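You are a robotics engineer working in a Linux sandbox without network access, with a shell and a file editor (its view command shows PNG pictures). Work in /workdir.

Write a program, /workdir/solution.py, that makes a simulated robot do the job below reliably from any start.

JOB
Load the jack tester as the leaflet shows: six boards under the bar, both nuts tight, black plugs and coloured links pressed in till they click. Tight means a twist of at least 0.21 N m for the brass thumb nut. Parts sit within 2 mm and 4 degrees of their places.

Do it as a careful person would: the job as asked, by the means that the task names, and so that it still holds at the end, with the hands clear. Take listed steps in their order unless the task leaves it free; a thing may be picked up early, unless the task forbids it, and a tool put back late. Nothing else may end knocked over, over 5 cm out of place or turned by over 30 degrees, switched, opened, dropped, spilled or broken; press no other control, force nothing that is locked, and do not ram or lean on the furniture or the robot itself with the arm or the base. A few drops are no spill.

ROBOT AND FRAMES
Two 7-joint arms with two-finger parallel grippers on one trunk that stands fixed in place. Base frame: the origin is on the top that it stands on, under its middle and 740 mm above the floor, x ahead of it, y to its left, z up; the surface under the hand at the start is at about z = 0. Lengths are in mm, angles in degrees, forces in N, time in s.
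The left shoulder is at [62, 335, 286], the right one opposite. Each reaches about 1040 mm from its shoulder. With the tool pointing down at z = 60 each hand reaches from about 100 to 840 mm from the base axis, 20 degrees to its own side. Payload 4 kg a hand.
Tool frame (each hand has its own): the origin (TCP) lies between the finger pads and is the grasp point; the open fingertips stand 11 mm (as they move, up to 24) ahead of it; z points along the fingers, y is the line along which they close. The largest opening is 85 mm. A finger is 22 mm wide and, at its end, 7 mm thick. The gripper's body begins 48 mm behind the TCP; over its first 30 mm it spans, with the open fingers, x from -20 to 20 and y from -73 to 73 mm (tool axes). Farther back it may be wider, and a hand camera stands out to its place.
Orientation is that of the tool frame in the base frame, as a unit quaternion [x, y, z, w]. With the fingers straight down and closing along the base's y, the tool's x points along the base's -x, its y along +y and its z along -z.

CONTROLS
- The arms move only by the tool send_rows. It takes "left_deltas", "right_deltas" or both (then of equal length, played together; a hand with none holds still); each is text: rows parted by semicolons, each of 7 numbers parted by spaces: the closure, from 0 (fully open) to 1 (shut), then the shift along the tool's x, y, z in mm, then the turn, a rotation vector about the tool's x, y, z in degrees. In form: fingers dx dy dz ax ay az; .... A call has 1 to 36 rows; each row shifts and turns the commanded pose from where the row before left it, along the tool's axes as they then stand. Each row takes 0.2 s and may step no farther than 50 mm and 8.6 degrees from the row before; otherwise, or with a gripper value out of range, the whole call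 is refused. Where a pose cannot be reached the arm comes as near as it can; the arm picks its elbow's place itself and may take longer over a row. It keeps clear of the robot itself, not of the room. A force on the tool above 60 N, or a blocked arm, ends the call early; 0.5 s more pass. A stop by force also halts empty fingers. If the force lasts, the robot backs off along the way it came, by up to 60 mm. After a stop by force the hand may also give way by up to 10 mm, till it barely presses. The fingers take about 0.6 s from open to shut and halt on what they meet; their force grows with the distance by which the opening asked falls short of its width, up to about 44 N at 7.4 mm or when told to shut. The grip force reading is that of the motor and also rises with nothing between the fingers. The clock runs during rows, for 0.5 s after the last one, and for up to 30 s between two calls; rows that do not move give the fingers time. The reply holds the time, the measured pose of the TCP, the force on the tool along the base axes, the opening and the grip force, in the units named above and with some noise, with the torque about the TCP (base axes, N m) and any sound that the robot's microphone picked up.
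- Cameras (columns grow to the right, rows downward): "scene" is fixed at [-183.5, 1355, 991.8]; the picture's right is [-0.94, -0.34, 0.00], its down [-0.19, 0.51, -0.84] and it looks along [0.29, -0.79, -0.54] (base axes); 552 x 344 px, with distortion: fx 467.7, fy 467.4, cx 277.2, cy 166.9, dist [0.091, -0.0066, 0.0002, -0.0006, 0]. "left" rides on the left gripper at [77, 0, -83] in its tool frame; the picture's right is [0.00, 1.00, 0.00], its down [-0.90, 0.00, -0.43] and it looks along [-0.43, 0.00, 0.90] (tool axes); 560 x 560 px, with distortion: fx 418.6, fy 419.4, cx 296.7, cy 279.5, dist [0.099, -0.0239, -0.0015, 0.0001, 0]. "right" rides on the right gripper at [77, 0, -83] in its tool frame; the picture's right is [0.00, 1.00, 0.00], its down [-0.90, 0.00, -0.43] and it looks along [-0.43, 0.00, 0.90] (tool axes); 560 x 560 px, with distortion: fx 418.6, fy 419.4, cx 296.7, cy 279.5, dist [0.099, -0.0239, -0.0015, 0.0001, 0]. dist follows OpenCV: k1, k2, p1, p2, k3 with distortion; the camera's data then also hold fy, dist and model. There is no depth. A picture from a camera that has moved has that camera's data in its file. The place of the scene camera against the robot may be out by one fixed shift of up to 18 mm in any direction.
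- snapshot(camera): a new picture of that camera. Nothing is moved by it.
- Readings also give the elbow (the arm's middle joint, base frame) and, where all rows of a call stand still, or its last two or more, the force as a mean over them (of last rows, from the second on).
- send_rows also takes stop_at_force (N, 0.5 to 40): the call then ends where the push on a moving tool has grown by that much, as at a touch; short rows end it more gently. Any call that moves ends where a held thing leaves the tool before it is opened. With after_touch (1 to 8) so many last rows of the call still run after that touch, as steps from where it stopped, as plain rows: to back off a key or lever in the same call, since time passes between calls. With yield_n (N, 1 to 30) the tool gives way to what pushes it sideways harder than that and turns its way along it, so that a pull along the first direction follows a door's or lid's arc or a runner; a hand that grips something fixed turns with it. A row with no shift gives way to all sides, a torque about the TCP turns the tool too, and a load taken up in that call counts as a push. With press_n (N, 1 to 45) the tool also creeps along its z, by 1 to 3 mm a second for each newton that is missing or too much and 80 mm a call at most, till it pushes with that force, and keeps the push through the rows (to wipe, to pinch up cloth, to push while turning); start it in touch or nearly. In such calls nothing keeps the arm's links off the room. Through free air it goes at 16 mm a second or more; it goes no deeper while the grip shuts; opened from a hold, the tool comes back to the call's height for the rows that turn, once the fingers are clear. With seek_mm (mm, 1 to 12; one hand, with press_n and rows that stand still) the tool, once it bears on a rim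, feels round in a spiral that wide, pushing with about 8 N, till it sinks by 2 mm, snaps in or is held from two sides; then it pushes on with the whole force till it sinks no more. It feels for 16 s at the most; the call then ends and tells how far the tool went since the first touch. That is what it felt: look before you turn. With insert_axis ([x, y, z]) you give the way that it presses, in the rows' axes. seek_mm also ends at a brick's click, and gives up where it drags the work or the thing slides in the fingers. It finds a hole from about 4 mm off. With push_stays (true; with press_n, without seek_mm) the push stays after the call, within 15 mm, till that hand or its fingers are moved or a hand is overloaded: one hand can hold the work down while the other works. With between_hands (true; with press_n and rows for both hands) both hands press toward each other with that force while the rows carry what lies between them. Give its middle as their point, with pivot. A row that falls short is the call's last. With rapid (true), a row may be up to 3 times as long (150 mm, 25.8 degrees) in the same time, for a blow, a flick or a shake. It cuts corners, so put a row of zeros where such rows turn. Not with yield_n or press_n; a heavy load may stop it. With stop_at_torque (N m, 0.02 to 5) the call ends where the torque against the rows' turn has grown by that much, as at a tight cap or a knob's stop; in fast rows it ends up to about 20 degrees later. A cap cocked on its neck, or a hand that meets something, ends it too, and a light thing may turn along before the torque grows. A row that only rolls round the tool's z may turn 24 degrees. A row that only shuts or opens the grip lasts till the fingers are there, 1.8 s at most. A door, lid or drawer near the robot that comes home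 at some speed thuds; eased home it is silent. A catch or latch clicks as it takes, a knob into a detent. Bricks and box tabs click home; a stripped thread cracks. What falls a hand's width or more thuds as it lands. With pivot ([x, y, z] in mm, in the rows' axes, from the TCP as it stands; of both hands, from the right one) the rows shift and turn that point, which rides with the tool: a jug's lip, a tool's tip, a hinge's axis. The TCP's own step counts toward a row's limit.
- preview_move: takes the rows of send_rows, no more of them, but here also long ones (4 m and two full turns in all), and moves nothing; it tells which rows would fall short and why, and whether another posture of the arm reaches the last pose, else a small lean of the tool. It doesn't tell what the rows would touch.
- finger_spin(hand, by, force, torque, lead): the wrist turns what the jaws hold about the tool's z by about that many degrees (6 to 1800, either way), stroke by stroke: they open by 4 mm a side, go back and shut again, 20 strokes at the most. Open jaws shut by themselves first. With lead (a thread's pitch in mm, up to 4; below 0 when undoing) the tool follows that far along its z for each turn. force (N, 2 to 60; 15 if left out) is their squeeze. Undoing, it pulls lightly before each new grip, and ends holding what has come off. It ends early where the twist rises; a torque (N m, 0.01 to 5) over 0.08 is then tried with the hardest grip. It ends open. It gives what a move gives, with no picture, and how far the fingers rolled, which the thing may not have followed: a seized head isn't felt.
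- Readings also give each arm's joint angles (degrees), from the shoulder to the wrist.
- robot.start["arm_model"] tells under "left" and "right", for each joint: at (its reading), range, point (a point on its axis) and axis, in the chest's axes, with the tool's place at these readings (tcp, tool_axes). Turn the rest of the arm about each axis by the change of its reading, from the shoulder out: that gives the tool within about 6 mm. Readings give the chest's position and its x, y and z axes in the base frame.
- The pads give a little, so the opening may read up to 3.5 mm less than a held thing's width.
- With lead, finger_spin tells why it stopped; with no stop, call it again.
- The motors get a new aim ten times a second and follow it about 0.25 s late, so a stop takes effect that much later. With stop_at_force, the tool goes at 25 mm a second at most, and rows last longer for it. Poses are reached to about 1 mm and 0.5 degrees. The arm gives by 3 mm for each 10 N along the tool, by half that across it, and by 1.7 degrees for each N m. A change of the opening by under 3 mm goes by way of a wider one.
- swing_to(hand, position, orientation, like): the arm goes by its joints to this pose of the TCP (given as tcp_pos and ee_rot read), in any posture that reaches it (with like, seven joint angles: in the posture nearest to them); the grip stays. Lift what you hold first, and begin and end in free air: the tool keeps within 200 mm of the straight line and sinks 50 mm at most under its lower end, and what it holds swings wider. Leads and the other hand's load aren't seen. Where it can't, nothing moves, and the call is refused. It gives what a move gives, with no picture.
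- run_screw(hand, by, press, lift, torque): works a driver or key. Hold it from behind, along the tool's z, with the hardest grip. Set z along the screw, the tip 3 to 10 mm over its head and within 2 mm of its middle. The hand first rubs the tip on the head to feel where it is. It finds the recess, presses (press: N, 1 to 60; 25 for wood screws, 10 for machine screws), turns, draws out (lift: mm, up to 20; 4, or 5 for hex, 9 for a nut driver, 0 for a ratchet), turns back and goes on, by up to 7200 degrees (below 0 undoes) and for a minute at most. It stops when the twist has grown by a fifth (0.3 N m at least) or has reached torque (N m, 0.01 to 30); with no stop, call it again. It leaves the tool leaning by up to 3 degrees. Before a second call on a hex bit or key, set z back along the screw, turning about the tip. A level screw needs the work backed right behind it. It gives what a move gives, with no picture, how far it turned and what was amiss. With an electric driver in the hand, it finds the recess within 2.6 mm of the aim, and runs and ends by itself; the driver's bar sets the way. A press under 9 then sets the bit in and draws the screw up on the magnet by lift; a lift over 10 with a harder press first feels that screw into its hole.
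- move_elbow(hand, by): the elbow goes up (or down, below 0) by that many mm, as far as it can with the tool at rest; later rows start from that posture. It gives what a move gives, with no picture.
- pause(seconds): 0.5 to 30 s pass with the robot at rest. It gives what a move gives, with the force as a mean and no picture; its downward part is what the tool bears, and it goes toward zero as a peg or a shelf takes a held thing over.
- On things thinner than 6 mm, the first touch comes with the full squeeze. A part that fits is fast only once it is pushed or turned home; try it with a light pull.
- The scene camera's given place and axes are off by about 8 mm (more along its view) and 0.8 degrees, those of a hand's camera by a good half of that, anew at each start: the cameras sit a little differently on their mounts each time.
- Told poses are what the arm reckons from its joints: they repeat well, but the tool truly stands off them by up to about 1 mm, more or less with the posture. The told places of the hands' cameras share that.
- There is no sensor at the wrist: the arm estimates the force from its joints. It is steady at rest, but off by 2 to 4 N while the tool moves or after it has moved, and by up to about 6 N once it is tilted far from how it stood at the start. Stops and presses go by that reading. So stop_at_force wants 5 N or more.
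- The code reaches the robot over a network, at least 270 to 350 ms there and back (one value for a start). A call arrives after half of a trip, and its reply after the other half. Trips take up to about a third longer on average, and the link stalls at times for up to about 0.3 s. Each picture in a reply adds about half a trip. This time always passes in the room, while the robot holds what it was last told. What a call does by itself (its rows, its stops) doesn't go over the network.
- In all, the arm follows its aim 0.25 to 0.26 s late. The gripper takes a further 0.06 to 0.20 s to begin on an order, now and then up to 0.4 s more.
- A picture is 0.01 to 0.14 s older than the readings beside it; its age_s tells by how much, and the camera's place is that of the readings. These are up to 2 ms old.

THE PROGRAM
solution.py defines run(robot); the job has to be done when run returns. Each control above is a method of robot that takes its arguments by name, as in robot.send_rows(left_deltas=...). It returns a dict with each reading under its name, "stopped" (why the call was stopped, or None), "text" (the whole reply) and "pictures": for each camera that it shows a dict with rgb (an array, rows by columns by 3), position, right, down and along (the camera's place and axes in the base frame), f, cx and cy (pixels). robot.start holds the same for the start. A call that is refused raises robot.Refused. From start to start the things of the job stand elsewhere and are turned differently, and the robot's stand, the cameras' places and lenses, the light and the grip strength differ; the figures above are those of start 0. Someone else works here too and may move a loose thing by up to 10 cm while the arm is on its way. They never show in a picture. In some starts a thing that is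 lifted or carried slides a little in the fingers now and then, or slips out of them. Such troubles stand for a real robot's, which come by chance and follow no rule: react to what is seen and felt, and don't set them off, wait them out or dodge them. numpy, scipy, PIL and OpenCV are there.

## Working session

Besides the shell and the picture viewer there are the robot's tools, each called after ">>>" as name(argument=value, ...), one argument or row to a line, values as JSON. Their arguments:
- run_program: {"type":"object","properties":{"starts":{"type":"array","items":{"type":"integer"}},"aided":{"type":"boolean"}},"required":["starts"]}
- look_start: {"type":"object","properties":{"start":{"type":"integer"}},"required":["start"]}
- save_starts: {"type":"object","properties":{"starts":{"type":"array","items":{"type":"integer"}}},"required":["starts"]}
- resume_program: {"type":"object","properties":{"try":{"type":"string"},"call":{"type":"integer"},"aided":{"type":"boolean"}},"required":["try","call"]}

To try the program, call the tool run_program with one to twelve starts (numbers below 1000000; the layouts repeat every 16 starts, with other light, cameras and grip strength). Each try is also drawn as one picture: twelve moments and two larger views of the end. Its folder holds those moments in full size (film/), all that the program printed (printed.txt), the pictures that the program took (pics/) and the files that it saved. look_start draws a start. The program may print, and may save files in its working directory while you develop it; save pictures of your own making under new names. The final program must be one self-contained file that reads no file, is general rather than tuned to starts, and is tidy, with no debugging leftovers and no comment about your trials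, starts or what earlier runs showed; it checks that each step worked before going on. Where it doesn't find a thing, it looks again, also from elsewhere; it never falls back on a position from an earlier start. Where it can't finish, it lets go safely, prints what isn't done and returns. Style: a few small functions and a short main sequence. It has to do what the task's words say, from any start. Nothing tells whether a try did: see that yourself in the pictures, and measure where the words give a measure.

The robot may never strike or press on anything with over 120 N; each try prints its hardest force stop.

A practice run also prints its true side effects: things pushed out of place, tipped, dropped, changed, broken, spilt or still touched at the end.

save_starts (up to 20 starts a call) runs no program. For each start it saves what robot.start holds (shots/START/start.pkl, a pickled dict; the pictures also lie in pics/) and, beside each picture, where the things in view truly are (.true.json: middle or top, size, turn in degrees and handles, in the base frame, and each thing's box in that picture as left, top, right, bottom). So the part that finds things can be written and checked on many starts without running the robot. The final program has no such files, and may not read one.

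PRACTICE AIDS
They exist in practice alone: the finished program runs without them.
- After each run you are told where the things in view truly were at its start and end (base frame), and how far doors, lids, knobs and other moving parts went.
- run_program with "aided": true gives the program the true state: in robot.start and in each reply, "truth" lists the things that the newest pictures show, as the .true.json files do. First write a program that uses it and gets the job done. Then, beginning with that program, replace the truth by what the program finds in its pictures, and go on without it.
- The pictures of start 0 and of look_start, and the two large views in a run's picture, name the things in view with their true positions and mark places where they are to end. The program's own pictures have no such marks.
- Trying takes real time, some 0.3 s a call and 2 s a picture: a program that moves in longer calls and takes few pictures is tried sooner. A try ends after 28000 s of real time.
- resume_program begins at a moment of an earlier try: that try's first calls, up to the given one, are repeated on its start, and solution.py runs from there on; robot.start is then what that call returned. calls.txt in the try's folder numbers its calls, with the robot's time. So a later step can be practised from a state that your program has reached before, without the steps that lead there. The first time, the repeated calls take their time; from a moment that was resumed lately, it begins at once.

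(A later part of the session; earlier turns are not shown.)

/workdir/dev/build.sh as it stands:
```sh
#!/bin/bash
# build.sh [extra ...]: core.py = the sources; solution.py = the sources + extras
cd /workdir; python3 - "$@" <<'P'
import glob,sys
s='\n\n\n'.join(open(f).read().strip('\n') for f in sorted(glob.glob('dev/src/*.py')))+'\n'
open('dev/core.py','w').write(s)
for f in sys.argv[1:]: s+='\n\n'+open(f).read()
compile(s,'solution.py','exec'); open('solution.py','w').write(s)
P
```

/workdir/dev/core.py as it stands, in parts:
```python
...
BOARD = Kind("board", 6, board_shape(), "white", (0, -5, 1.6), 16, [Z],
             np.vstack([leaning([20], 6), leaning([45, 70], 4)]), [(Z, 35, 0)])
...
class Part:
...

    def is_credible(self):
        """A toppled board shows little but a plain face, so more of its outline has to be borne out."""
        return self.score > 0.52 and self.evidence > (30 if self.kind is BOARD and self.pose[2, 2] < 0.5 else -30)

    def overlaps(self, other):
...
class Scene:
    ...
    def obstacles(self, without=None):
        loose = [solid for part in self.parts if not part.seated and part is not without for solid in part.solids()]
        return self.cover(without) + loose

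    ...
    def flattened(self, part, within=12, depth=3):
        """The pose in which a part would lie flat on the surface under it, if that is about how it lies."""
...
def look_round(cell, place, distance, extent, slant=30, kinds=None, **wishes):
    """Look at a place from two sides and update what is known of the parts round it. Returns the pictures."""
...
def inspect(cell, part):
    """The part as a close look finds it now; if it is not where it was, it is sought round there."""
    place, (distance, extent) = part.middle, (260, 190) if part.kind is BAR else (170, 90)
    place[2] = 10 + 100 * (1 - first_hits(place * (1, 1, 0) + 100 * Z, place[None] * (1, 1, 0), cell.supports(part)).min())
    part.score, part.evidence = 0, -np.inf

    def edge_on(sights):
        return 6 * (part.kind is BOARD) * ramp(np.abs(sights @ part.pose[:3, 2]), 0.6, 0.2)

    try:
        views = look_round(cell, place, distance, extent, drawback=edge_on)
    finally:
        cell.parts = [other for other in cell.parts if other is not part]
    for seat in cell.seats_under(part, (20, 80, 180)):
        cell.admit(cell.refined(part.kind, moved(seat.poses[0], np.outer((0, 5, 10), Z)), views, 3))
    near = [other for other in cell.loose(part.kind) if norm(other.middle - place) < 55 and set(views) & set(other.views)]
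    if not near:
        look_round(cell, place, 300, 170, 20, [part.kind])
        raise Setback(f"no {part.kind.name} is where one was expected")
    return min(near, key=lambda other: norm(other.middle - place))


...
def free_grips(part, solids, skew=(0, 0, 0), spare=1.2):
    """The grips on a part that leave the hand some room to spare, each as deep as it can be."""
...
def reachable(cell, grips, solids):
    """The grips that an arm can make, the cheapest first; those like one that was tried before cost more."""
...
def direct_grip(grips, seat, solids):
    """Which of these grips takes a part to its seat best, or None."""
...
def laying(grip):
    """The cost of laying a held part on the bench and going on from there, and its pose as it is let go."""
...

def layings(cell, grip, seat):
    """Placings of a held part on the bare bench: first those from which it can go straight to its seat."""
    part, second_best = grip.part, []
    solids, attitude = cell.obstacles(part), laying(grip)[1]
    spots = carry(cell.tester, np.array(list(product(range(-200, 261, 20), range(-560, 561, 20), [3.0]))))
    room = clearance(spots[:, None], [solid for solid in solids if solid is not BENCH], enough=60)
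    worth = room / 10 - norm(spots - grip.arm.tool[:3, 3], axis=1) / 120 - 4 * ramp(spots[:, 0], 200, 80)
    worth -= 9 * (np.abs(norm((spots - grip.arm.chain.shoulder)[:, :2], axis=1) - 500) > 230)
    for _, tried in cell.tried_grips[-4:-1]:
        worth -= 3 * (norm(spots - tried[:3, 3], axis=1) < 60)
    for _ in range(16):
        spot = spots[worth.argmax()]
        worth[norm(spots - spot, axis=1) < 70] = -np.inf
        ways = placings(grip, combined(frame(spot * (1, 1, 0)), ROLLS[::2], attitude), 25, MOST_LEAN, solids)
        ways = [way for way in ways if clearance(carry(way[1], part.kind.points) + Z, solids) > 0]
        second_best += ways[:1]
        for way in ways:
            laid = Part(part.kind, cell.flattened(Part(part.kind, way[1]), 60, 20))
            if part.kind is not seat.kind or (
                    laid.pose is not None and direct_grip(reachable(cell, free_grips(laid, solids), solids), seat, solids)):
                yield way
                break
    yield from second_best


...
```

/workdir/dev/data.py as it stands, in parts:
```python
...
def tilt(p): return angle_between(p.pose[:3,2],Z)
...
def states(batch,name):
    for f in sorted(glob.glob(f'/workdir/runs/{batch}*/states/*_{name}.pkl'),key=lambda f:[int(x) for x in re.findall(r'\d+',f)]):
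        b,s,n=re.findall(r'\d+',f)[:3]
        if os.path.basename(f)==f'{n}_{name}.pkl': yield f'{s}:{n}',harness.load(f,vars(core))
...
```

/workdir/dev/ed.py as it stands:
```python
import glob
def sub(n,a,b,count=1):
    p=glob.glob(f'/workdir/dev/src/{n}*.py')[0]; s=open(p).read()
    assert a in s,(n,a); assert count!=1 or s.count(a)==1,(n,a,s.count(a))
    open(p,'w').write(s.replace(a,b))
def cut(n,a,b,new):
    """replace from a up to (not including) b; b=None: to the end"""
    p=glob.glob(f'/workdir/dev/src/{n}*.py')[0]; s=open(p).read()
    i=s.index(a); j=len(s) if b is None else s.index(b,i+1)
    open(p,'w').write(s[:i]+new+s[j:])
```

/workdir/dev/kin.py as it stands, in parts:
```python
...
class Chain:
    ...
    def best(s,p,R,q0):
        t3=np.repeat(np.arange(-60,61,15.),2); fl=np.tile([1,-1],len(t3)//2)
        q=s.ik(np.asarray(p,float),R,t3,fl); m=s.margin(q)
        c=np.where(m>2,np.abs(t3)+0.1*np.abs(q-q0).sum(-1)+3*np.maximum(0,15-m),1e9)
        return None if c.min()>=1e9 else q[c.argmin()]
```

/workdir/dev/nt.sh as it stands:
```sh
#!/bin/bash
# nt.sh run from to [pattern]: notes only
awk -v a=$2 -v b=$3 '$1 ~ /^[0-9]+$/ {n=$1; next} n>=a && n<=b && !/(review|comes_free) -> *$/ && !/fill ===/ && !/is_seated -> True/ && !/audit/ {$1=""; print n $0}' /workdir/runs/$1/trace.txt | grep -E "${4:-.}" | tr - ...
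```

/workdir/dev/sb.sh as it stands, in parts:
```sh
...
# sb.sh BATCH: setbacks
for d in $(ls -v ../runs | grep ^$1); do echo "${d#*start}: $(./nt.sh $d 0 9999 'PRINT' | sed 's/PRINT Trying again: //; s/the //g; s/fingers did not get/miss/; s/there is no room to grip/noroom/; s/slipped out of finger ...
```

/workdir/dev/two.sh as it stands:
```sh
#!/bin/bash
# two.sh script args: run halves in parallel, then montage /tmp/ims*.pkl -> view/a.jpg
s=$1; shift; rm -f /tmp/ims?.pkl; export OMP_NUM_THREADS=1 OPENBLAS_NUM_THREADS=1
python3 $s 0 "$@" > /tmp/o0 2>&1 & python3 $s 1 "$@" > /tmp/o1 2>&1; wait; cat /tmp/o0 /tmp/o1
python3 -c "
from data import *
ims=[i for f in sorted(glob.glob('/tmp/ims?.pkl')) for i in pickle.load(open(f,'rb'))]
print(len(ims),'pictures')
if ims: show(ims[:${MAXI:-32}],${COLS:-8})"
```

>>> run_program(
  starts=[240,241,242,243,244,245,246,247,249,253],
  aided=true,
)

```text
start 240: the program ran to its end; ended at 567 s after 237 calls; force stops 0; side effects: none; picture: runs/041_start240/film.png
truly, at the start (base frame, mm): jack board middle [370.0, 186.0, 15.0], turned -15.0 degrees; jack board middle [272.0, 264.0, 15.0], turned -79.0 degrees; jack board middle [217.0, 321.0, 14.0], turned -106.0 degrees; jack board middle [171.0, -56.0, 9.0], turned -70.0 degrees; jack board middle [409.0, 327.0, 13.0], turned -152.0 degrees; jack board middle [280.0, 386.0, 9.0], turned 135.0 degrees; clamp bar middle [486.0, -59.0, 8.0], turned -87.0 degrees; brass thumb nut middle [487.0, -295.0, 8.0], turned 119.0 degrees; brass thumb nut middle [206.0, -203.0, 14.0], turned 72.0 degrees; black test plug middle [90.0, -46.0, 7.0], turned -71.0 degrees; black test plug middle [91.0, -166.0, 7.0], turned 153.0 degrees; black test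 plug middle [445.0, -303.0, 6.0], turned 90.0 degrees; black test plug middle [480.0, -245.0, 7.0], turned -110.0 degrees; black test plug middle [218.0, -107.0, 7.0], turned 100.0 degrees; black test plug middle [413.0, -54.0, 7.0], turned 167.0 degrees; red link plug middle [179.0, -379.0, 20.0], turned 61.0 degrees
truly, at the end (base frame, mm): jack board middle [289.0, 55.0, 45.0], turned -89.0 degrees; jack board middle [289.0, 15.0, 45.0], turned -90.0 degrees; jack board middle [289.0, -25.0, 45.0], turned -90.0 degrees; jack board middle [289.0, 95.0, 45.0], turned -89.0 degrees; jack board middle [289.0, -105.0, 45.0], turned -90.0 degrees; jack board middle [289.0, -65.0, 45.0], turned -89.0 degrees; clamp bar middle [486.0, -59.0, 8.0], turned -87.0 degrees; brass thumb nut middle [487.0, -295.0, 8.0], turned 119.0 degrees; brass thumb nut middle [206.0, -203.0, 14.0], turned 72.0 degrees; black test plug middle [90.0, -46.0, 7.0], turned -71.0 degrees; black test plug middle [91.0, -166.0, 7.0], turned 153.0 degrees; black test plug middle [445.0, -303.0, 6.0], turned 90.0 degrees; black test plug middle [480.0, -245.0, 7.0], turned -110.0 degrees; black test plug middle [218.0, -107.0, 7.0], turned 100.0 degrees; black test plug middle [413.0, -54.0, 7.0], turned 167.0 degrees; red link plug middle [179.0, -379.0, 20.0], turned 61.0 degrees
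The tester is loaded.
real 662 s, cpu 85 s

start 241: the program ran to its end; ended at 1283 s after 523 calls; force stops 0; side effects: none; picture: runs/041_start241/film.png
truly, at the start (base frame, mm): jack board middle [473.0, 268.0, 9.0], turned -154.0 degrees; jack board middle [258.0, 270.0, 15.0], turned 169.0 degrees; jack board middle [431.0, 386.0, 9.0], turned 109.0 degrees; jack board middle [172.0, 105.0, 9.0], turned 166.0 degrees; jack board middle [71.0, 153.0, 9.0], turned -20.0 degrees; jack board middle [479.0, 200.0, 9.0], turned 3.0 degrees; clamp bar middle [455.0, -5.0, 21.0], turned -90.0 degrees; brass thumb nut middle [168.0, -131.0, 8.0], turned 55.0 degrees; brass thumb nut middle [183.0, -330.0, 8.0], turned 147.0 degrees; black test plug middle [494.0, -79.0, 8.0], turned -93.0 degrees; black test plug middle [152.0, -6.0, 7.0], turned -111.0 degrees; black test plug middle [210.0, -192.0, 7.0], turned -105.0 degrees; black test plug middle [449.0, -277.0, 6.0], turned 1.0 degrees; black test plug middle [480.0, -239.0, 7.0], turned -73.0 degrees; black test plug middle [439.0, -192.0, 7.0], turned -122.0 degrees; red link plug middle [100.0, -253.0, 20.0], turned -134.0 degrees
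truly, at the end (base frame, mm): jack board middle [289.0, 15.0, 45.0], turned -90.0 degrees; jack board middle [289.0, 95.0, 45.0], turned -90.0 degrees; jack board middle [289.0, -25.0, 45.0], turned -89.0 degrees; jack board middle [289.0, 55.0, 45.0], turned -89.0 degrees; jack board middle [289.0, -65.0, 45.0], turned -90.0 degrees; jack board middle [289.0, -105.0, 45.0], turned -90.0 degrees; clamp bar middle [455.0, -5.0, 21.0], turned -90.0 degrees; brass thumb nut middle [168.0, -131.0, 8.0], turned 55.0 degrees; brass thumb nut middle [183.0, -330.0, 8.0], turned 147.0 degrees; black test plug middle [494.0, -79.0, 8.0], turned -93.0 degrees; black test plug middle [152.0, -6.0, 7.0], turned -111.0 degrees; black test plug middle [210.0, -192.0, 7.0], turned -105.0 degrees; red link plug middle [100.0, -253.0, 20.0], turned -134.0 degrees; steel axle middle [260.0, -523.0, 22.0], turned -90.0 degrees; steel axle middle [260.0, -481.0, 22.0], turned -90.0 degrees; red crank handle middle [315.0, -523.0, 24.0], turned -90.0 degrees
The tester is loaded.
real 1130 s, cpu 158 s

start 242: the program ran to its end; ended at 1003 s after 404 calls; force stops 0; side effects: none; picture: runs/041_start242/film.png
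truly, at the start (base frame, mm): jack board middle [111.0, 213.0, 9.0], turned -1.0 degrees; jack board middle [300.0, 306.0, 15.0], turned 147.0 degrees; jack board middle [482.0, 316.0, 9.0], turned -180.0 degrees; jack board middle [483.0, 468.0, 9.0], turned 70.0 degrees; jack board middle [435.0, 382.0, 13.0], turned -26.0 degrees; jack board middle [383.0, 508.0, 9.0], turned -171.0 degrees; clamp bar middle [455.0, 95.0, 21.0], turned -90.0 degrees; brass thumb nut middle [409.0, -22.0, 8.0], turned -48.0 degrees; brass thumb nut middle [408.0, 105.0, 8.0], turned 116.0 degrees; black test plug middle [435.0, -241.0, 6.0], turned -135.0 degrees; black test plug middle [135.0, -78.0, 7.0], turned -61.0 degrees; black test plug middle [446.0, -100.0, 7.0], turned 38.0 degrees; black test plug middle [532.0, -175.0, 7.0], turned -155.0 degrees; black test plug middle [118.0, 5.0, 7.0], turned 67.0 degrees; black test plug middle [277.0, -249.0, 6.0], turned -91.0 degrees; red link plug middle [408.0, -74.0, 7.0], turned 0.0 degrees
truly, at the end (base frame, mm): jack board middle [289.0, 75.0, 45.0], turned -91.0 degrees; jack board middle [289.0, 115.0, 45.0], turned -90.0 degrees; jack board middle [289.0, -5.0, 45.0], turned -90.0 degrees; jack board middle [289.0, 35.0, 45.0], turned -90.0 degrees; jack board middle [289.0, 155.0, 45.0], turned -90.0 degrees; jack board middle [289.0, 195.0, 45.0], turned -90.0 degrees; clamp bar middle [455.0, 95.0, 21.0], turned -90.0 degrees; brass thumb nut middle [409.0, -22.0, 8.0], turned -48.0 degrees; brass thumb nut middle [408.0, 105.0, 8.0], turned 116.0 degrees; black test plug middle [435.0, -241.0, 6.0], turned -135.0 degrees; black test plug middle [135.0, -78.0, 7.0], turned -61.0 degrees; black test plug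 middle [446.0, -100.0, 7.0], turned 38.0 degrees; black test plug middle [118.0, 5.0, 7.0], turned 67.0 degrees; black test plug middle [277.0, -249.0, 6.0], turned -91.0 degrees; red link plug middle [408.0, -74.0, 7.0], turned 0.0 degrees; yellow link plug middle [461.0, -296.0, 20.0], turned 140.0 degrees
The tester is loaded.
real 925 s, cpu 133 s

start 243: the program ran to its end; ended at 918 s after 391 calls; force stops 0; side effects: none; picture: runs/041_start243/film.png
truly, at the start (base frame, mm): jack board middle [367.0, 367.0, 9.0], turned 149.0 degrees; jack board middle [442.0, 347.0, 9.0], turned -3.0 degrees; jack board middle [282.0, 254.0, 15.0], turned 23.0 degrees; jack board middle [174.0, 150.0, 9.0], turned 161.0 degrees; jack board middle [358.0, 237.0, 15.0], turned 136.0 degrees; jack board middle [444.0, 197.0, 9.0], turned -53.0 degrees; clamp bar middle [455.0, -5.0, 21.0], turned -90.0 degrees; brass thumb nut middle [427.0, -336.0, 8.0], turned -110.0 degrees; brass thumb nut middle [459.0, -260.0, 8.0], turned 142.0 degrees; black test plug middle [511.0, -201.0, 7.0], turned -138.0 degrees; black test plug middle [127.0, -52.0, 7.0], turned 147.0 degrees; black test plug middle [368.0, -187.0, 14.0], turned -65.0 degrees; black test plug middle [202.0, -103.0, 7.0], turned -32.0 degrees; red link plug middle [75.0, -109.0, 20.0], turned -22.0 degrees; yellow link plug middle [201.0, 69.0, 20.0], turned 156.0 degrees; blue link plug middle [408.0, -65.0, 20.0], turned 7.0 degrees
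truly, at the end (base frame, mm): jack board middle [289.0, -65.0, 45.0], turned -90.0 degrees; jack board middle [289.0, 15.0, 45.0], turned -90.0 degrees; jack board middle [289.0, 95.0, 45.0], turned -90.0 degrees; jack board middle [289.0, -105.0, 45.0], turned -90.0 degrees; jack board middle [289.0, -25.0, 45.0], turned -90.0 degrees; jack board middle [289.0, 55.0, 45.0], turned -90.0 degrees; clamp bar middle [455.0, -5.0, 21.0], turned -90.0 degrees; brass thumb nut middle [427.0, -336.0, 8.0], turned -110.0 degrees; black test plug middle [511.0, -201.0, 7.0], turned -138.0 degrees; black test plug middle [127.0, -52.0, 7.0], turned 147.0 degrees; black test plug middle [134.0, -266.0, 7.0], turned 41.0 degrees; black test plug middle [263.0, -187.0, 18.0], turned 89.0 degrees; black test plug middle [368.0, -187.0, 14.0], turned -65.0 degrees; black test plug middle [202.0, -103.0, 7.0], turned -32.0 degrees; red link plug middle [75.0, -109.0, 20.0], turned -22.0 degrees; yellow link plug middle [201.0, 69.0, 20.0], turned 156.0 degrees
The tester is loaded.
real 856 s, cpu 97 s

start 244: the program ran to its end; ended at 734 s after 317 calls; force stops 0; side effects: none; picture: runs/041_start244/film.png
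truly, at the start (base frame, mm): jack board middle [126.0, 191.0, 9.0], turned 23.0 degrees; jack board middle [422.0, 46.0, 12.0], turned 159.0 degrees; jack board middle [480.0, 110.0, 9.0], turned 171.0 degrees; clamp bar middle [483.0, -160.0, 12.0], turned 88.0 degrees; brass thumb nut middle [192.0, -359.0, 8.0], turned -131.0 degrees; brass thumb nut middle [443.0, -381.0, 8.0], turned -133.0 degrees; black test plug middle [209.0, -88.0, 7.0], turned -103.0 degrees; black test plug middle [177.0, -445.0, 7.0], turned 85.0 degrees; black test plug middle [296.0, -286.0, 14.0], turned -31.0 degrees; black test plug middle [442.0, -302.0, 6.0], turned -168.0 degrees; black test plug middle [544.0, -359.0, 7.0], turned -130.0 degrees; red link plug middle [166.0, -302.0, 20.0], turned 122.0 degrees; yellow link plug middle [409.0, -481.0, 15.0], turned 49.0 degrees; blue link plug middle [405.0, -220.0, 20.0], turned -59.0 degrees; black push rivet middle [370.0, -497.0, 12.0], turned -90.0 degrees; black push rivet middle [370.0, -539.0, 12.0], turned -90.0 degrees
truly, at the end (base frame, mm): jack board middle [289.0, -85.0, 45.0], turned -91.0 degrees; jack board middle [289.0, -165.0, 45.0], turned -90.0 degrees; jack board middle [289.0, -205.0, 45.0], turned -91.0 degrees; jack board middle [289.0, -5.0, 45.0], turned -90.0 degrees; jack board middle [289.0, -125.0, 45.0], turned -90.0 degrees; jack board middle [289.0, -45.0, 45.0], turned -90.0 degrees; clamp bar middle [483.0, -160.0, 12.0], turned 88.0 degrees; brass thumb nut middle [192.0, -359.0, 8.0], turned -131.0 degrees; brass thumb nut middle [443.0, -381.0, 8.0], turned -133.0 degrees; black test plug middle [209.0, -88.0, 7.0], turned -103.0 degrees; black test plug middle [177.0, -445.0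, 7.0], turned 85.0 degrees; black test plug middle [296.0, -286.0, 14.0], turned -31.0 degrees; black test plug middle [442.0, -302.0, 6.0], turned -168.0 degrees; black test plug middle [130.0, -134.0, 7.0], turned -10.0 degrees; black test plug middle [544.0, -359.0, 7.0], turned -130.0 degrees; red link plug middle [166.0, -302.0, 20.0], turned 122.0 degrees
The tester is loaded.
real 783 s, cpu 109 s

start 245: the program ran to its end; ended at 1081 s after 460 calls; force stops 0; side effects: none; picture: runs/041_start245/film.png
truly, at the start (base frame, mm): jack board middle [380.0, 382.0, 9.0], turned 58.0 degrees; jack board middle [313.0, 182.0, 14.0], turned 9.0 degrees; jack board middle [364.0, 252.0, 15.0], turned -56.0 degrees; jack board middle [169.0, 397.0, 9.0], turned 2.0 degrees; jack board middle [476.0, 258.0, 9.0], turned 117.0 degrees; jack board middle [61.0, 182.0, 9.0], turned -141.0 degrees; clamp bar middle [455.0, -5.0, 21.0], turned -90.0 degrees; brass thumb nut middle [411.0, 53.0, 8.0], turned 94.0 degrees; brass thumb nut middle [435.0, -299.0, 8.0], turned -115.0 degrees; black test plug middle [161.0, -164.0, 7.0], turned 113.0 degrees; black test plug middle [491.0, -255.0, 7.0], turned 167.0 degrees; black test plug middle [225.0, -156.0, 7.0], turned 178.0 degrees; black test plug middle [72.0, -189.0, 7.0], turned -101.0 degrees; black test plug middle [330.0, -336.0, 7.0], turned 98.0 degrees; red link plug middle [198.0, -81.0, 20.0], turned 98.0 degrees; yellow link plug middle [325.0, -188.0, 20.0], turned -161.0 degrees
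truly, at the end (base frame, mm): jack board middle [289.0, 55.0, 45.0], turned -90.0 degrees; jack board middle [289.0, 15.0, 45.0], turned -91.0 degrees; jack board middle [289.0, 95.0, 45.0], turned -90.0 degrees; jack board middle [289.0, -25.0, 45.0], turned -90.0 degrees; jack board middle [289.0, -65.0, 45.0], turned -90.0 degrees; jack board middle [289.0, -105.0, 45.0], turned -90.0 degrees; clamp bar middle [455.0, -5.0, 21.0], turned -90.0 degrees; brass thumb nut middle [411.0, 53.0, 8.0], turned 94.0 degrees; brass thumb nut middle [435.0, -299.0, 8.0], turned -115.0 degrees; black test plug middle [161.0, -164.0, 7.0], turned 113.0 degrees; black test plug middle [125.0, -100.0, 7.0], turned 44.0 degrees; black test plug middle [225.0, -156.0, 7.0], turned 178.0 degrees; black test plug middle [72.0, -189.0, 7.0], turned -101.0 degrees; red link plug middle [198.0, -81.0, 20.0], turned 98.0 degrees; yellow link plug middle [325.0, -188.0, 20.0], turned -161.0 degrees; blue link plug middle [443.0, -230.0, 20.0], turned 93.0 degrees
The tester is loaded.
real 977 s, cpu 133 s

start 246: the program ran to its end; ended at 1137 s after 462 calls; force stops 0; side effects: none; picture: runs/041_start246/film.png
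truly, at the start (base frame, mm): jack board middle [386.0, 369.0, 9.0], turned -6.0 degrees; jack board middle [303.0, 253.0, 15.0], turned -47.0 degrees; jack board middle [295.0, 356.0, 9.0], turned 29.0 degrees; jack board middle [86.0, 205.0, 9.0], turned 25.0 degrees; jack board middle [480.0, 223.0, 9.0], turned 153.0 degrees; jack board middle [473.0, 294.0, 9.0], turned 141.0 degrees; clamp bar middle [455.0, -5.0, 21.0], turned -90.0 degrees; brass thumb nut middle [205.0, -119.0, 8.0], turned -37.0 degrees; brass thumb nut middle [175.0, -316.0, 8.0], turned 176.0 degrees; black test plug middle [186.0, -399.0, 7.0], turned 96.0 degrees; black test plug middle [238.0, -190.0, 7.0], turned 91.0 degrees; black test plug middle [160.0, 68.0, 7.0], turned -111.0 degrees; black test plug middle [156.0, -269.0, 7.0], turned -110.0 degrees; black test plug middle [362.0, -336.0, 7.0], turned 96.0 degrees; black test plug middle [399.0, -134.0, 7.0], turned 167.0 degrees; red link plug middle [441.0, -246.0, 7.0], turned -150.0 degrees
truly, at the end (base frame, mm): jack board middle [289.0, 95.0, 45.0], turned -91.0 degrees; jack board middle [289.0, 15.0, 45.0], turned -90.0 degrees; jack board middle [289.0, -25.0, 45.0], turned -90.0 degrees; jack board middle [289.0, -65.0, 45.0], turned -90.0 degrees; jack board middle [289.0, -105.0, 45.0], turned -90.0 degrees; jack board middle [289.0, 55.0, 45.0], turned -90.0 degrees; clamp bar middle [455.0, -5.0, 21.0], turned -90.0 degrees; brass thumb nut middle [205.0, -119.0, 8.0], turned -37.0 degrees; brass thumb nut middle [175.0, -316.0, 8.0], turned 176.0 degrees; black test plug middle [186.0, -399.0, 7.0], turned 96.0 degrees; black test plug middle [238.0, -190.0, 7.0], turned 91.0 degrees; black test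 plug middle [160.0, 68.0, 7.0], turned -111.0 degrees; black test plug middle [156.0, -269.0, 7.0], turned -110.0 degrees; black test plug middle [362.0, -336.0, 7.0], turned 96.0 degrees; red link plug middle [441.0, -246.0, 7.0], turned -150.0 degrees; yellow link plug middle [502.0, -20.0, 20.0], turned 35.0 degrees
The tester is loaded.
real 979 s, cpu 133 s

start 247: the program ran to its end; ended at 1183 s after 485 calls; force stops 0; side effects: none; picture: runs/041_start247/film.png
truly, at the start (base frame, mm): jack board middle [376.0, 328.0, 13.0], turned -174.0 degrees; jack board middle [137.0, 103.0, 9.0], turned 173.0 degrees; jack board middle [152.0, 257.0, 9.0], turned 75.0 degrees; jack board middle [478.0, 269.0, 9.0], turned -160.0 degrees; jack board middle [408.0, 146.0, 9.0], turned -171.0 degrees; jack board middle [272.0, 203.0, 15.0], turned -143.0 degrees; clamp bar middle [455.0, -5.0, 21.0], turned -90.0 degrees; brass thumb nut middle [210.0, -202.0, 11.0], turned 175.0 degrees; brass thumb nut middle [180.0, -336.0, 8.0], turned 38.0 degrees; black test plug middle [496.0, -71.0, 7.0], turned 148.0 degrees; black test plug middle [131.0, -99.0, 7.0], turned -97.0 degrees; black test plug middle [500.0, -298.0, 7.0], turned -50.0 degrees; black test plug middle [383.0, -185.0, 7.0], turned -117.0 degrees; black test plug middle [161.0, 30.0, 7.0], turned -109.0 degrees; black test plug middle [121.0, -231.0, 7.0], turned 111.0 degrees; red link plug middle [266.0, -356.0, 20.0], turned 117.0 degrees
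truly, at the end (base frame, mm): jack board middle [289.0, 95.0, 45.0], turned -90.0 degrees; jack board middle [289.0, -65.0, 45.0], turned -90.0 degrees; jack board middle [289.0, -25.0, 45.0], turned -90.0 degrees; jack board middle [289.0, 55.0, 45.0], turned -91.0 degrees; jack board middle [289.0, 15.0, 45.0], turned -90.0 degrees; jack board middle [289.0, -105.0, 45.0], turned -90.0 degrees; clamp bar middle [455.0, -5.0, 21.0], turned -90.0 degrees; brass thumb nut middle [210.0, -202.0, 11.0], turned 175.0 degrees; brass thumb nut middle [180.0, -336.0, 8.0], turned 38.0 degrees; black test plug middle [496.0, -71.0, 7.0], turned 148.0 degrees; black test plug middle [131.0, -99.0, 7.0], turned -97.0 degrees; black test plug middle [500.0, -298.0, 7.0], turned -50.0 degrees; black test plug middle [383.0, -185.0, 7.0], turned -117.0 degrees; black test plug middle [161.0, 30.0, 7.0], turned -109.0 degrees; black test plug middle [121.0, -231.0, 7.0], turned 111.0 degrees; red link plug middle [266.0, -356.0, 20.0], turned 117.0 degrees
The tester is loaded.
real 1042 s, cpu 134 s

start 249: the program ran to its end; ended at 1078 s after 445 calls; force stops 0; side effects: none; picture: runs/041_start249/film.png
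truly, at the start (base frame, mm): jack board middle [292.0, 206.0, 15.0], turned 66.0 degrees; jack board middle [190.0, 293.0, 9.0], turned -65.0 degrees; jack board middle [165.0, -90.0, 9.0], turned 100.0 degrees; jack board middle [100.0, 37.0, 9.0], turned 57.0 degrees; jack board middle [116.0, 167.0, 9.0], turned -179.0 degrees; jack board middle [386.0, 223.0, 14.0], turned -150.0 degrees; clamp bar middle [463.0, 110.0, 15.0], turned 94.0 degrees; brass thumb nut middle [195.0, -143.0, 8.0], turned -85.0 degrees; brass thumb nut middle [456.0, -195.0, 13.0], turned -107.0 degrees; black test plug middle [376.0, -286.0, 18.0], turned 107.0 degrees; black test plug middle [540.0, -365.0, 7.0], turned -11.0 degrees; black test plug middle [584.0, -398.0, 7.0], turned 10.0 degrees; black test plug middle [75.0, -226.0, 7.0], turned -83.0 degrees; black test plug middle [479.0, -426.0, 7.0], turned 82.0 degrees; red link plug middle [151.0, -231.0, 20.0], turned -55.0 degrees; yellow link plug middle [198.0, -347.0, 7.0], turned 146.0 degrees
truly, at the end (base frame, mm): jack board middle [289.0, -85.0, 45.0], turned -90.0 degrees; jack board middle [289.0, -45.0, 45.0], turned -90.0 degrees; jack board middle [289.0, -205.0, 45.0], turned -90.0 degrees; jack board middle [289.0, -165.0, 45.0], turned -90.0 degrees; jack board middle [289.0, -5.0, 45.0], turned -90.0 degrees; jack board middle [289.0, -125.0, 45.0], turned -90.0 degrees; clamp bar middle [463.0, 110.0, 15.0], turned 94.0 degrees; brass thumb nut middle [195.0, -143.0, 8.0], turned -85.0 degrees; brass thumb nut middle [456.0, -195.0, 13.0], turned -107.0 degrees; black test plug middle [376.0, -286.0, 18.0], turned 107.0 degrees; black test plug middle [108.0, -450.0, 7.0], turned -79.0 degrees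; black test plug middle [540.0, -365.0, 7.0], turned -11.0 degrees; black test plug middle [584.0, -398.0, 7.0], turned 10.0 degrees; black test plug middle [75.0, -226.0, 7.0], turned -83.0 degrees; black test plug middle [479.0, -426.0, 7.0], turned 82.0 degrees; red link plug middle [151.0, -231.0, 20.0], turned -55.0 degrees
The tester is loaded.
real 996 s, cpu 125 s

start 253: the program ran to its end; ended at 815 s after 351 calls; force stops 0; side effects: none; picture: runs/041_start253/film.png
truly, at the start (base frame, mm): jack board middle [84.0, 667.0, 9.0], turned -149.0 degrees; jack board middle [361.0, 680.0, 15.0], turned -113.0 degrees; jack board middle [222.0, 547.0, 9.0], turned 179.0 degrees; jack board middle [326.0, 814.0, 9.0], turned -117.0 degrees; jack board middle [263.0, 724.0, 14.0], turned 50.0 degrees; jack board middle [416.0, 786.0, 9.0], turned -34.0 degrees; clamp bar middle [455.0, 395.0, 21.0], turned -90.0 degrees; brass thumb nut middle [280.0, 215.0, 14.0], turned -180.0 degrees; brass thumb nut middle [191.0, 120.0, 8.0], turned -56.0 degrees; black test plug middle [509.0, 72.0, 7.0], turned 75.0 degrees; black test plug middle [373.0, 213.0, 14.0], turned 69.0 degrees; black test plug middle [616.0, 194.0, 7.0], turned -167.0 degrees; black test plug middle [230.0, 18.0, 18.0], turned 25.0 degrees; black test plug middle [565.0, 127.0, 7.0], turned -18.0 degrees; red link plug middle [362.0, 50.0, 20.0], turned -116.0 degrees; yellow link plug middle [404.0, 253.0, 20.0], turned -116.0 degrees
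truly, at the end (base frame, mm): jack board middle [289.0, 295.0, 45.0], turned -90.0 degrees; jack board middle [289.0, 455.0, 45.0], turned -90.0 degrees; jack board middle [289.0, 375.0, 45.0], turned -90.0 degrees; jack board middle [289.0, 415.0, 45.0], turned -91.0 degrees; jack board middle [289.0, 335.0, 45.0], turned -90.0 degrees; jack board middle [289.0, 495.0, 45.0], turned -89.0 degrees; clamp bar middle [455.0, 395.0, 21.0], turned -90.0 degrees; brass thumb nut middle [280.0, 215.0, 14.0], turned -180.0 degrees; brass thumb nut middle [191.0, 120.0, 8.0], turned -56.0 degrees; black test plug middle [509.0, 72.0, 7.0], turned 75.0 degrees; black test plug middle [373.0, 213.0, 14.0], turned 69.0 degrees; black test plug middle [230.0, 18.0, 18.0], turned 25.0 degrees; black test plug middle [565.0, 127.0, 7.0], turned -18.0 degrees; red link plug middle [362.0, 50.0, 20.0], turned -116.0 degrees; yellow link plug middle [404.0, 253.0, 20.0], turned -116.0 degrees; blue link plug middle [194.0, 187.0, 20.0], turned -93.0 degrees
The tester is loaded.
real 832 s, cpu 107 s
```

```bash
cd /workdir/dev; cp -r src ../keep/src_041; ./build.sh; for s in 241 242 243 245 246 247 249 253 244; do echo == $s; ./nt.sh 041_start$s 0 999 'INJECT|PRINT|take board.*t([3-9][0-9]|1[0-9][0-9])s|take_hold.*w(30|44)|shove -> True|review.*\+board.*t([3-9][0-9]|1[0-9][0-9])s' 110 | grep -v 'slipped\|loaded' | sed 's/PRINT Trying again: //; s/INJECT.*/DROP/'; done
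```

```text
== 241
93 the fingers did not get the board.
143 DROP
171 review -> +board[165,205,0]t0s0.95 +board[26,30,57]t118s0.91
171 no board is where one was expected.
176 take board[26,30,58]t117s0.86
176 take_hold right w30 gap40 cost7.3 tilt42 skew[0. 0.] at[351.2 22.4 62.3]
245 DROP
261 review -> +board[110,12,15]t151s0.96
261 no board is where one was expected.
315 no board is where one was expected.
356 take board[110,12,15]t149s0.78
356 take_hold right w44 gap54 cost10.7 tilt2 skew[24. 6.] at[418.6 9.9 23.6]
382 review -> +board[238,-282,14]t147s0.92
382 no board is where one was expected.
386 take board[238,-282,14]t147s0.99
386 take_hold right w30 gap40 cost6.8 tilt3 skew[0. 0.] at[ 558.2 -284.3 25.6]
408 take board[240,-281,14]t147s0.99
408 take_hold right w30 gap40 cost7.9 tilt3 skew[0. 0.] at[ 554.7 -280.1 26.1]
429 take board[200,-321,14]t147s0.94
429 take_hold right w30 gap40 cost5.7 tilt18 skew[0. 0.] at[ 514.2 -324.1 27.7]
454 review -> +board[203,-344,14]t147s0.93
454 no board is where one was expected.
461 take board[203,-344,14]t146s0.98
461 take_hold left w30 gap40 cost8.5 tilt56 skew[0. 0.] at[ 510.2 -336.5 23.7]
== 242
80 DROP
96 review -> +board[96,99,22]t118s0.86
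96 no board is where one was expected.
144 DROP
263 review -> -board[82,96,135]t89s0.00 +board[105,38,12]t49s0.69
263 take board[97,98,22]t115s0.72
263 take_hold left w30 gap36 cost13.5 tilt42 skew[-12. 0.] at[423.8 196.1 47.6]
273 the fingers did not get the board.
277 take board[105,39,12]t47s0.58
314 shove -> True board[96,128,21]t118s0.91
328 shove -> True board[94,187,22]t118s0.93
337 review -> +board[112,173,20]t119s0.86
337 no board is where one was expected.
344 take board[112,174,20]t119s0.93
344 take_hold left w30 gap34 cost9.5 tilt29 skew[0. 0.] at[431. 273.3 47.5]
== 243
65 DROP
120 DROP
185 DROP
244 DROP
346 DROP
== 245
53 DROP
68 review -> +board[-119,126,15]t122s0.83
68 no board is where one was expected.
122 DROP
183 DROP
240 DROP
286 take board[-119,127,15]t120s0.66
286 take_hold left w44 gap54 cost8.8 tilt30 skew[0. 0.] at[198.9 118.6 34.1]
347 the right arm was stopped: stopped (right hand): the arm was blocked (arm near the rob
373 DROP
390 review -> +board[27,-64,49]t122s0.75
390 no board is where one was expected.
394 take board[28,-64,50]t122s0.89
394 take_hold left w44 gap54 cost6.6 tilt47 skew[0. 0.] at[333.6 -68. 60.8]
== 246
88 DROP
184 DROP
270 review -> +board[92,38,14]t122s0.81
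270 no board is where one was expected.
277 take board[91,39,15]t123s0.82
277 take_hold right w44 gap61 cost9.5 tilt3 skew[ 0. -18.] at[409.3 32.3 23.9]
305 review -> +board[161,219,13]t123s0.86
305 no board is where one was expected.
309 take board[160,219,15]t122s0.89
309 take_hold right w44 gap54 cost6.3 tilt13 skew[0. 0.] at[476.5 214.1 25.4]
341 review -> +board[157,222,14]t123s0.91
341 no board is where one was expected.
345 take board[156,222,14]t122s0.94
345 take_hold right w44 gap54 cost7.3 tilt13 skew[0. 0.] at[472. 216.9 25.3]
379 review -> +board[-83,383,15]t124s0.88
379 no board is where one was expected.
384 take board[-84,384,15]t123s0.96
384 take_hold left w44 gap54 cost7.0 tilt48 skew[0. 0.] at[236.4 370.4 27.1]
410 DROP
== 247
60 DROP
139 DROP
208 DROP
268 no board is where one was expected.
317 review -> +board[-104,249,17]t129s0.87
317 no board is where one was expected.
322 take board[-104,248,17]t128s0.90
322 take_hold left w30 gap44 cost11.4 tilt43 skew[-24. 0.] at[225.7 244.9 41.6]
337 the fingers did not get the board.
355 the fingers did not get the board.
367 no board is where one was expected.
392 DROP
408 review -> +board[-57,-87,50]t143s0.85
408 no board is where one was expected.
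412 take board[-56,-87,50]t141s0.80
412 take_hold right w30 gap34 cost12.5 tilt62 skew[0. 0.] at[ 264.8 -111.1 67.9]
== 249
56 DROP
72 review -> +board[45,76,51]t147s0.86
72 no board is where one was expected.
105 take board[45,75,50]t146s0.95
105 take_hold left w30 gap40 cost7.4 tilt56 skew[0. 0.] at[368. -16.9 61.6]
149 DROP
164 review -> +board[33,-7,50]t147s0.92
164 no board is where one was expected.
212 take board[33,-7,50]t146s0.98
212 take_hold right w30 gap40 cost7.5 tilt56 skew[0. 0.] at[346.1 -97.3 59.8]
290 DROP
388 DROP
== 253
119 DROP
136 review -> +board[-17,-5,49]t147s0.85
136 no board is where one was expected.
141 take board[-17,-5,50]t147s0.89
141 take_hold left w30 gap40 cost8.6 tilt57 skew[0. 0.] at[302.4 403.7 59.7]
200 DROP
303 DROP
== 244
52 DROP
69 no board is where one was expected.
247 review -> +board[28,195,21]t110s0.65
252 take board[28,194,21]t110s0.76
252 take_hold right w44 gap48 cost9.7 tilt38 skew[0. 0.] at[336. 95.4 32.2]
```

```bash
cd /workdir/dev && grep -n "blocked" ../runs/04[01]*/printed.txt ../runs/039*/printed.txt | cut -c1-400; awk '$1 ~ /^[0-9]+$/ {n=$1} n>=332 && n<=372' ../runs/041_start245/trace.txt | cut -c1-260
```

```text
332 [771+0.7] send_ l n=1  t=771.5 p=[296.7,-63.8,139.0] F=[-0.3,0.4,-2.8] gap=85.1/0.0 q=[57,31,-2,98,1,50,14] 
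333 [772+0.9] snaps l
334 [773+0.8] snaps r
      # is_seated -> True
335 [774+1.0] swing l  t=774.7 p=[344.0,133.3,192.5] F=[-1.3,-0.7,-2.4] gap=85.1/0.1 q=[36,16,0,111,2,57,23] 
336 [775+0.9] snaps l
337 [776+1.4] swing l  t=777.9 p=[324.8,240.6,186.6] F=[0.7,-1.8,0.6] gap=85.1/0.1 q=[10,-1,12,138,-31,37,6] 
338 [777+0.8] snaps l
      # review -> +board[1,279,6]t0s0.81
      # fill === board y=-100
339 [785+3.3] swing l  t=787.1 p=[327.7,277.6,85.4] F=[0.1,0.1,-0.2] gap=85.1/0.0 q=[10,22,0,132,-1,31,-9] 
340 [788+0.8] snaps l
341 [789+2.7] swing l  t=793.7 p=[321.4,266.5,85.6] F=[0.1,1.4,-1.8] gap=85.1/0.1 q=[17,19,-1,138,12,23,91] 
342 [792+0.9] snaps l
      # review -> 
      # take board[1,279,6]t0s0.90
      # take_hold right w11 gap21 cost1.0 tilt0 skew[0. 0.] at[308.4 274.4  41.1]
343 [793+1.1] send_ r n=1  t=796.9 p=[134.7,-127.7,134.7] F=[-0.7,2.7,-2.4] gap=20.9/0.0 q=[145,62,-4,138,50,68,124] 
344 [794+1.5] swing l  t=800.0 p=[300.4,498.7,180.4] F=[0.3,0.1,-2.9] gap=85.1/0.0 q=[-30,8,1,125,6,47,91] 
345 [796+1.2] swing l  t=803.0 p=[108.4,600.5,294.7] F=[1.3,0.3,-1.5] gap=85.1/0.2 q=[-77,-3,3,112,0,71,91] 
346 [798+1.6] swing r  t=806.5 p=[134.6,-127.6,394.5] F=[-2.8,2.9,-3.6] gap=20.9/0.0 q=[138,10,-11,133,46,108,166] 
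347 [799+0.9] swing r  t=808.4 p=[154.5,-169.8,362.1] F=[-1.3,1.7,-1.3] gap=20.9/0.1 q=[128,4,-5,127,36,103,155] stops so far: 1 | stopped (right hand): the arm was blocked (arm near the robot's body); the commanded pose is now the measured one
      # PRINT Trying again: the right arm was stopped: stopped (right hand): the arm was blocked (arm near the robot's body); the commanded pose is now the measured one.
348 [800+0.5] send_ r n=1  t=809.6 p=[154.4,-169.6,362.1] F=[-1.1,1.2,-1.8] gap=28.1/0.0 q=[128,4,-5,127,36,103,155] stops so far: 1
349 [801+0.8] send_ r n=6  t=811.6 p=[91.8,-161.2,393.1] F=[-1.7,-0.7,-3.3] gap=28.1/0.0 q=[132,8,-9,115,32,114,153] stops so far: 1
350 [801+0.8] send_ r n=1  t=813.1 p=[91.9,-161.2,393.0] F=[-1.3,0.2,-3.5] gap=85.1/0.1 q=[132,8,-9,115,32,114,153] stops so far: 1
      # fill === board y=-100
351 [802+1.3] swing l  t=816.3 p=[300.3,495.6,177.4] F=[-1.2,0.7,-1.5] gap=85.1/0.0 q=[-31,8,0,126,5,45,108] stops so far: 1
352 [804+1.2] swing l  t=819.2 p=[317.6,266.5,85.8] F=[0.9,0.7,0.8] gap=85.1/0.1 q=[15,18,-3,140,12,19,122] stops so far: 1
353 [805+0.9] snaps l
354 [806+2.4] swing l  t=826.1 p=[328.9,273.7,85.2] F=[-0.5,0.9,-0.8] gap=85.1/0.1 q=[14,22,0,132,3,30,15] stops so far: 1
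355 [808+0.9] snaps l
      # review -> 
      # shove board[1,278,6]t0s0.88
      # shove -> False board[1,278,6]t0s0.88
      # take board[1,278,6]t0s0.88
      # take_hold left w11 gap21 cost1.3 tilt15 skew[0. 0.] at[311.1 272.1  43.1]
356 [810+1.2] send_ l n=1  t=829.4 p=[328.9,273.7,85.2] F=[-0.6,0.7,-1.0] gap=20.9/0.2 q=[14,22,0,132,3,30,15] stops so far: 1
357 [811+1.0] swing l  t=831.3 p=[326.1,261.7,110.7] F=[-0.6,1.8,-2.5] gap=20.9/0.3 q=[19,24,0,121,5,49,12] stops so far: 1
358 [812+0.8] send_ l n=5  t=833.1 p=[319.6,266.6,81.9] F=[0.2,1.4,1.0] gap=20.9/0.0 q=[19,28,1,124,6,43,12] stops so far: 1
359 [813+0.5] send_ l n=3  t=834.5 p=[319.7,266.6,81.9] F=[0.1,1.4,0.9] gap=20.9/0.1 q=[19,28,1,124,6,43,12] stops so far: 1
360 [814+0.5] send_ l n=3  t=835.9 p=[319.6,264.9,82.2] F=[0.2,2.0,0.0] gap=20.9/0.0 q=[19,28,1,124,6,43,11] stops so far: 1
361 [814+0.7] send_ l n=3  t=837.3 p=[319.7,266.3,82.2] F=[-0.4,1.0,-0.1] gap=20.9/0.0 q=[19,28,1,124,6,43,11] stops so far: 1
362 [815+1.4] send_ l n=11 {'stop_at_force': 8} t=840.2 p=[310.8,272.5,42.7] F=[-1.3,0.6,-0.4] gap=20.9/0.0 q=[19,33,1,128,6,34,11] stops so far: 1
363 [816+0.8] send_ l n=1  t=841.6 p=[310.9,272.4,42.8] F=[-1.4,0.6,-0.3] gap=11.2/31.7 q=[19,33,1,128,6,34,11] stops so far: 1
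364 [817+1.5] send_ l n=9 {'stop_at_force': 25} t=844.2 p=[311.2,271.2,67.9] F=[-0.8,1.2,-3.8] gap=11.2/31.6 q=[18,29,1,127,6,39,11] stops so far: 1
      # comes_free -> 
365 [819+0.9] send_ l n=4  t=845.8 p=[311.2,271.7,98.2] F=[-0.7,1.1,-3.0] gap=11.2/31.4 q=[18,25,0,125,6,45,12] stops so far: 1
366 [820+1.3] swing r  t=847.6 p=[115.8,-187.3,419.4] F=[-1.2,1.3,-2.6] gap=85.1/0.1 q=[130,-9,-10,115,32,113,153] stops so far: 1
367 [821+1.9] swing r  t=850.9 p=[187.0,-242.2,369.3] F=[-2.0,1.7,-0.1] gap=85.1/0.1 q=[77,-8,-8,114,24,103,153] stops so far: 1
368 [823+1.9] swing r  t=854.1 p=[234.4,-325.3,329.7] F=[-1.2,0.5,1.4] gap=85.1/0.0 q=[25,-6,-5,114,16,92,152] stops so far: 1
369 [825+1.9] swing r  t=857.5 p=[235.3,-456.4,304.2] F=[0.2,2.3,1.0] gap=85.1/0.0 q=[-25,-5,0,113,8,82,151] stops so far: 1
370 [827+1.8] swing r  t=860.6 p=[108.5,-600.5,294.1] F=[-1.0,2.8,1.3] gap=85.1/0.0 q=[-69,-4,11,112,0,71,149] stops so far: 1
371 [829+3.1] swing l  t=866.1 p=[344.9,2.3,126.5] F=[1.1,1.5,0.1] gap=11.2/32.2 q=[56,27,2,110,12,38,102] stops so far: 1
372 [832+1.2] swing l  t=868.1 p=[345.4,1.8,227.0] F=[-1.2,0.5,-1.7] gap=11.2/31.6 q=[54,18,-1,101,10,56,105] stops so far: 1
```

```bash
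cd /workdir/dev && python3 - <<'E'
from ed import *
sub(50,'''    def is_credible(self):
        """A toppled board shows little but a plain face, so more of its outline has to be borne out."""
        return self.score > 0.52 and self.evidence > (30 if self.kind is BOARD and self.pose[2, 2] < 0.5 else -30)
''','''    def is_toppled_board(self):
        return self.kind is BOARD and self.pose[2, 2] < 0.5

    def is_credible(self):
        """A toppled board shows little but a plain face, so more of its outline has to be borne out."""
        return self.score > 0.52 and self.evidence > (30 if self.is_toppled_board() else -30)
''')
sub(65,'''        views = look_round(cell, place, distance, extent, drawback=edge_on)
''','''        views = look_round(cell, place, distance, extent, kinds=[BOARD] if part.is_toppled_board() else None, drawback=edge_on)
''')
sub(70,'''            laid = Part(part.kind, cell.flattened(Part(part.kind, way[1]), 60, 20))
            if part.kind is not seat.kind or (
                    laid.pose is not None and direct_grip(reachable(cell, free_grips(laid, solids), solids), seat, solids)):
''','''            if part.kind is not seat.kind or leads_on(cell, Part(part.kind, way[1]), seat, solids):
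''')
sub(70,'''def layings(cell, grip, seat):
    """Placings of a held part on the bare bench: first those from which it can go straight to its seat."""
''','''def leads_on(cell, part, seat, solids):
    """Whether a part that is let go like this can then go straight to its seat or, if it is a toppled board, be righted."""
    pose = part.pose if part.is_toppled_board() else cell.flattened(part, 60, 20)
    grips = [] if pose is None else reachable(cell, free_grips(replace(part, pose=pose), solids), solids)
    if part.is_toppled_board():
        return any(laying(grip)[1][2, 2] > 0.85 for grip in grips)
    return bool(direct_grip(grips, seat, solids))


def layings(cell, grip, seat):
    """Placings of a held part on the bare bench: first those that lead on best."""
''')
E
./build.sh; cat > t_y.py <<'E'
from data import *
half=int(sys.argv[1])
for i,(name,(cell,arm,seat)) in enumerate(list(states('041','lay_down'))):
    if i%2!=half: continue
    g=arm.load; t=time.process_time(); w=next(layings(cell,g,seat),None); p=Part(g.part.kind,w[1])
    print(name,g.part.kind.name,g.hold.width,f'{tilt(p):.0f}',(w[1][:3,3]-cell.tester[:3,3]).round(),leads_on(cell,p,seat,cell.obstacles(g.part)),f'{time.process_time()-t:.0f}s')
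E
./two.sh t_y.py; cat t_vis.py
```

```text
241:193 board 30 14 [ 240. -280.   12.] True 0s
241:397 board 30 150 [ 240. -280.   14.] True 0s
241:441 board 30 165 [ 200. -340.   17.] False 6s
242:356 board 30 29 [180. 260.  16.] True 0s
245:295 board 44 29 [ 20. 380.  16.] True 0s
246:285 board 44 120 [160. 220.  14.] True 0s
246:360 board 44 135 [-80. 380.  17.] True 0s
247:422 board 30 29 [-140.  120.   16.] True 0s
249:223 board 30 29 [-100.  160.   40.] True 1s
241:367 board 44 165 [ 240. -280.   19.] False 7s
241:420 board 30 150 [ 200. -320.   14.] True 0s
241:475 board 30 29 [200. 280.  41.] False 0s
244:268 board 44 14 [179. 280.  13.] True 0s
245:406 board 44 14 [180. 280.  15.] True 0s
246:324 board 44 135 [160. 220.  17.] True 0s
246:392 board 44 14 [ 20. 400.  16.] True 0s
249:118 board 30 29 [ 20. 400.  14.] True 0s
253:153 board 30 29 [ 179. -220.   41.] False 0s
0 pictures
"""t_vis.py k batch: first surveys vs truth"""
from data import *
cv2.setNumThreads(1)
k=int(sys.argv[1]); ims=[]
for d in sorted(glob.glob(f'../runs/{sys.argv[2]}_start*'))[k::2]:
    run=os.path.basename(d); fs=glob.glob(d+'/states/*_find_parts.pkl')
    if not fs: continue
    n=min(int(os.path.basename(f).split('_')[0]) for f in fs)
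    cell,views=state(run,n,'find_parts')[:2]; cell.parts=[]; recal(cell,views); t0=time.process_time(); cell.find_parts(views); T=truths(views)
    got=[match(p,T)[0] for p in cell.parts if match(p,T)[1]<12]
    miss=[t for t in T if not any(t is g for g in got)]; false=[p for p in cell.parts if match(p,T)[1]>=12]
    print(run,'%.0fs'%(time.process_time()-t0),len(T),'MISS',[(NAMES[t['name']],[int(x) for x in t['centre']]) for t in miss],'FALSE',[(p.kind.name,centre(p).round().astype(int).tolist(),round(float(p.score),2),len(p.views)) for p in false],'off',[(p.kind.name,round(match(p,T)[1])) for p in cell.parts if 3<match(p,T)[1]<12])
    for t in miss:
        c=np.array(t['centre']); vs=sorted([v for v in views if v.shows(c[None]+3*Z,cell.cover())[0]],key=lambda v:-v.scale(c))[:3]
        ims+=[draw(v,[(p.kind.shape,p.pose,(0,0,255)) for p in cell.parts if norm(p.middle-c)<50],2,(c,45),f"{run[9:]} {t['name'][:10]}",200) for v in vs]
pickle.dump(ims,open(f'/tmp/ims{k}.pkl','wb'))
```

```bash
cd /workdir/dev && time ./two.sh t_vis.py 04 | cut -c1-220
```

```text
0 pictures
real	0m1.140s
user	0m1.489s
sys	0m0.161s
```

```bash
cd /workdir/dev && time ./two.sh t_vis.py '04?' | cut -c1-220
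```

```text
Still running in the background as job /tmp/bash_jobs.1000/220567f4fc05 (pid 5578).
```

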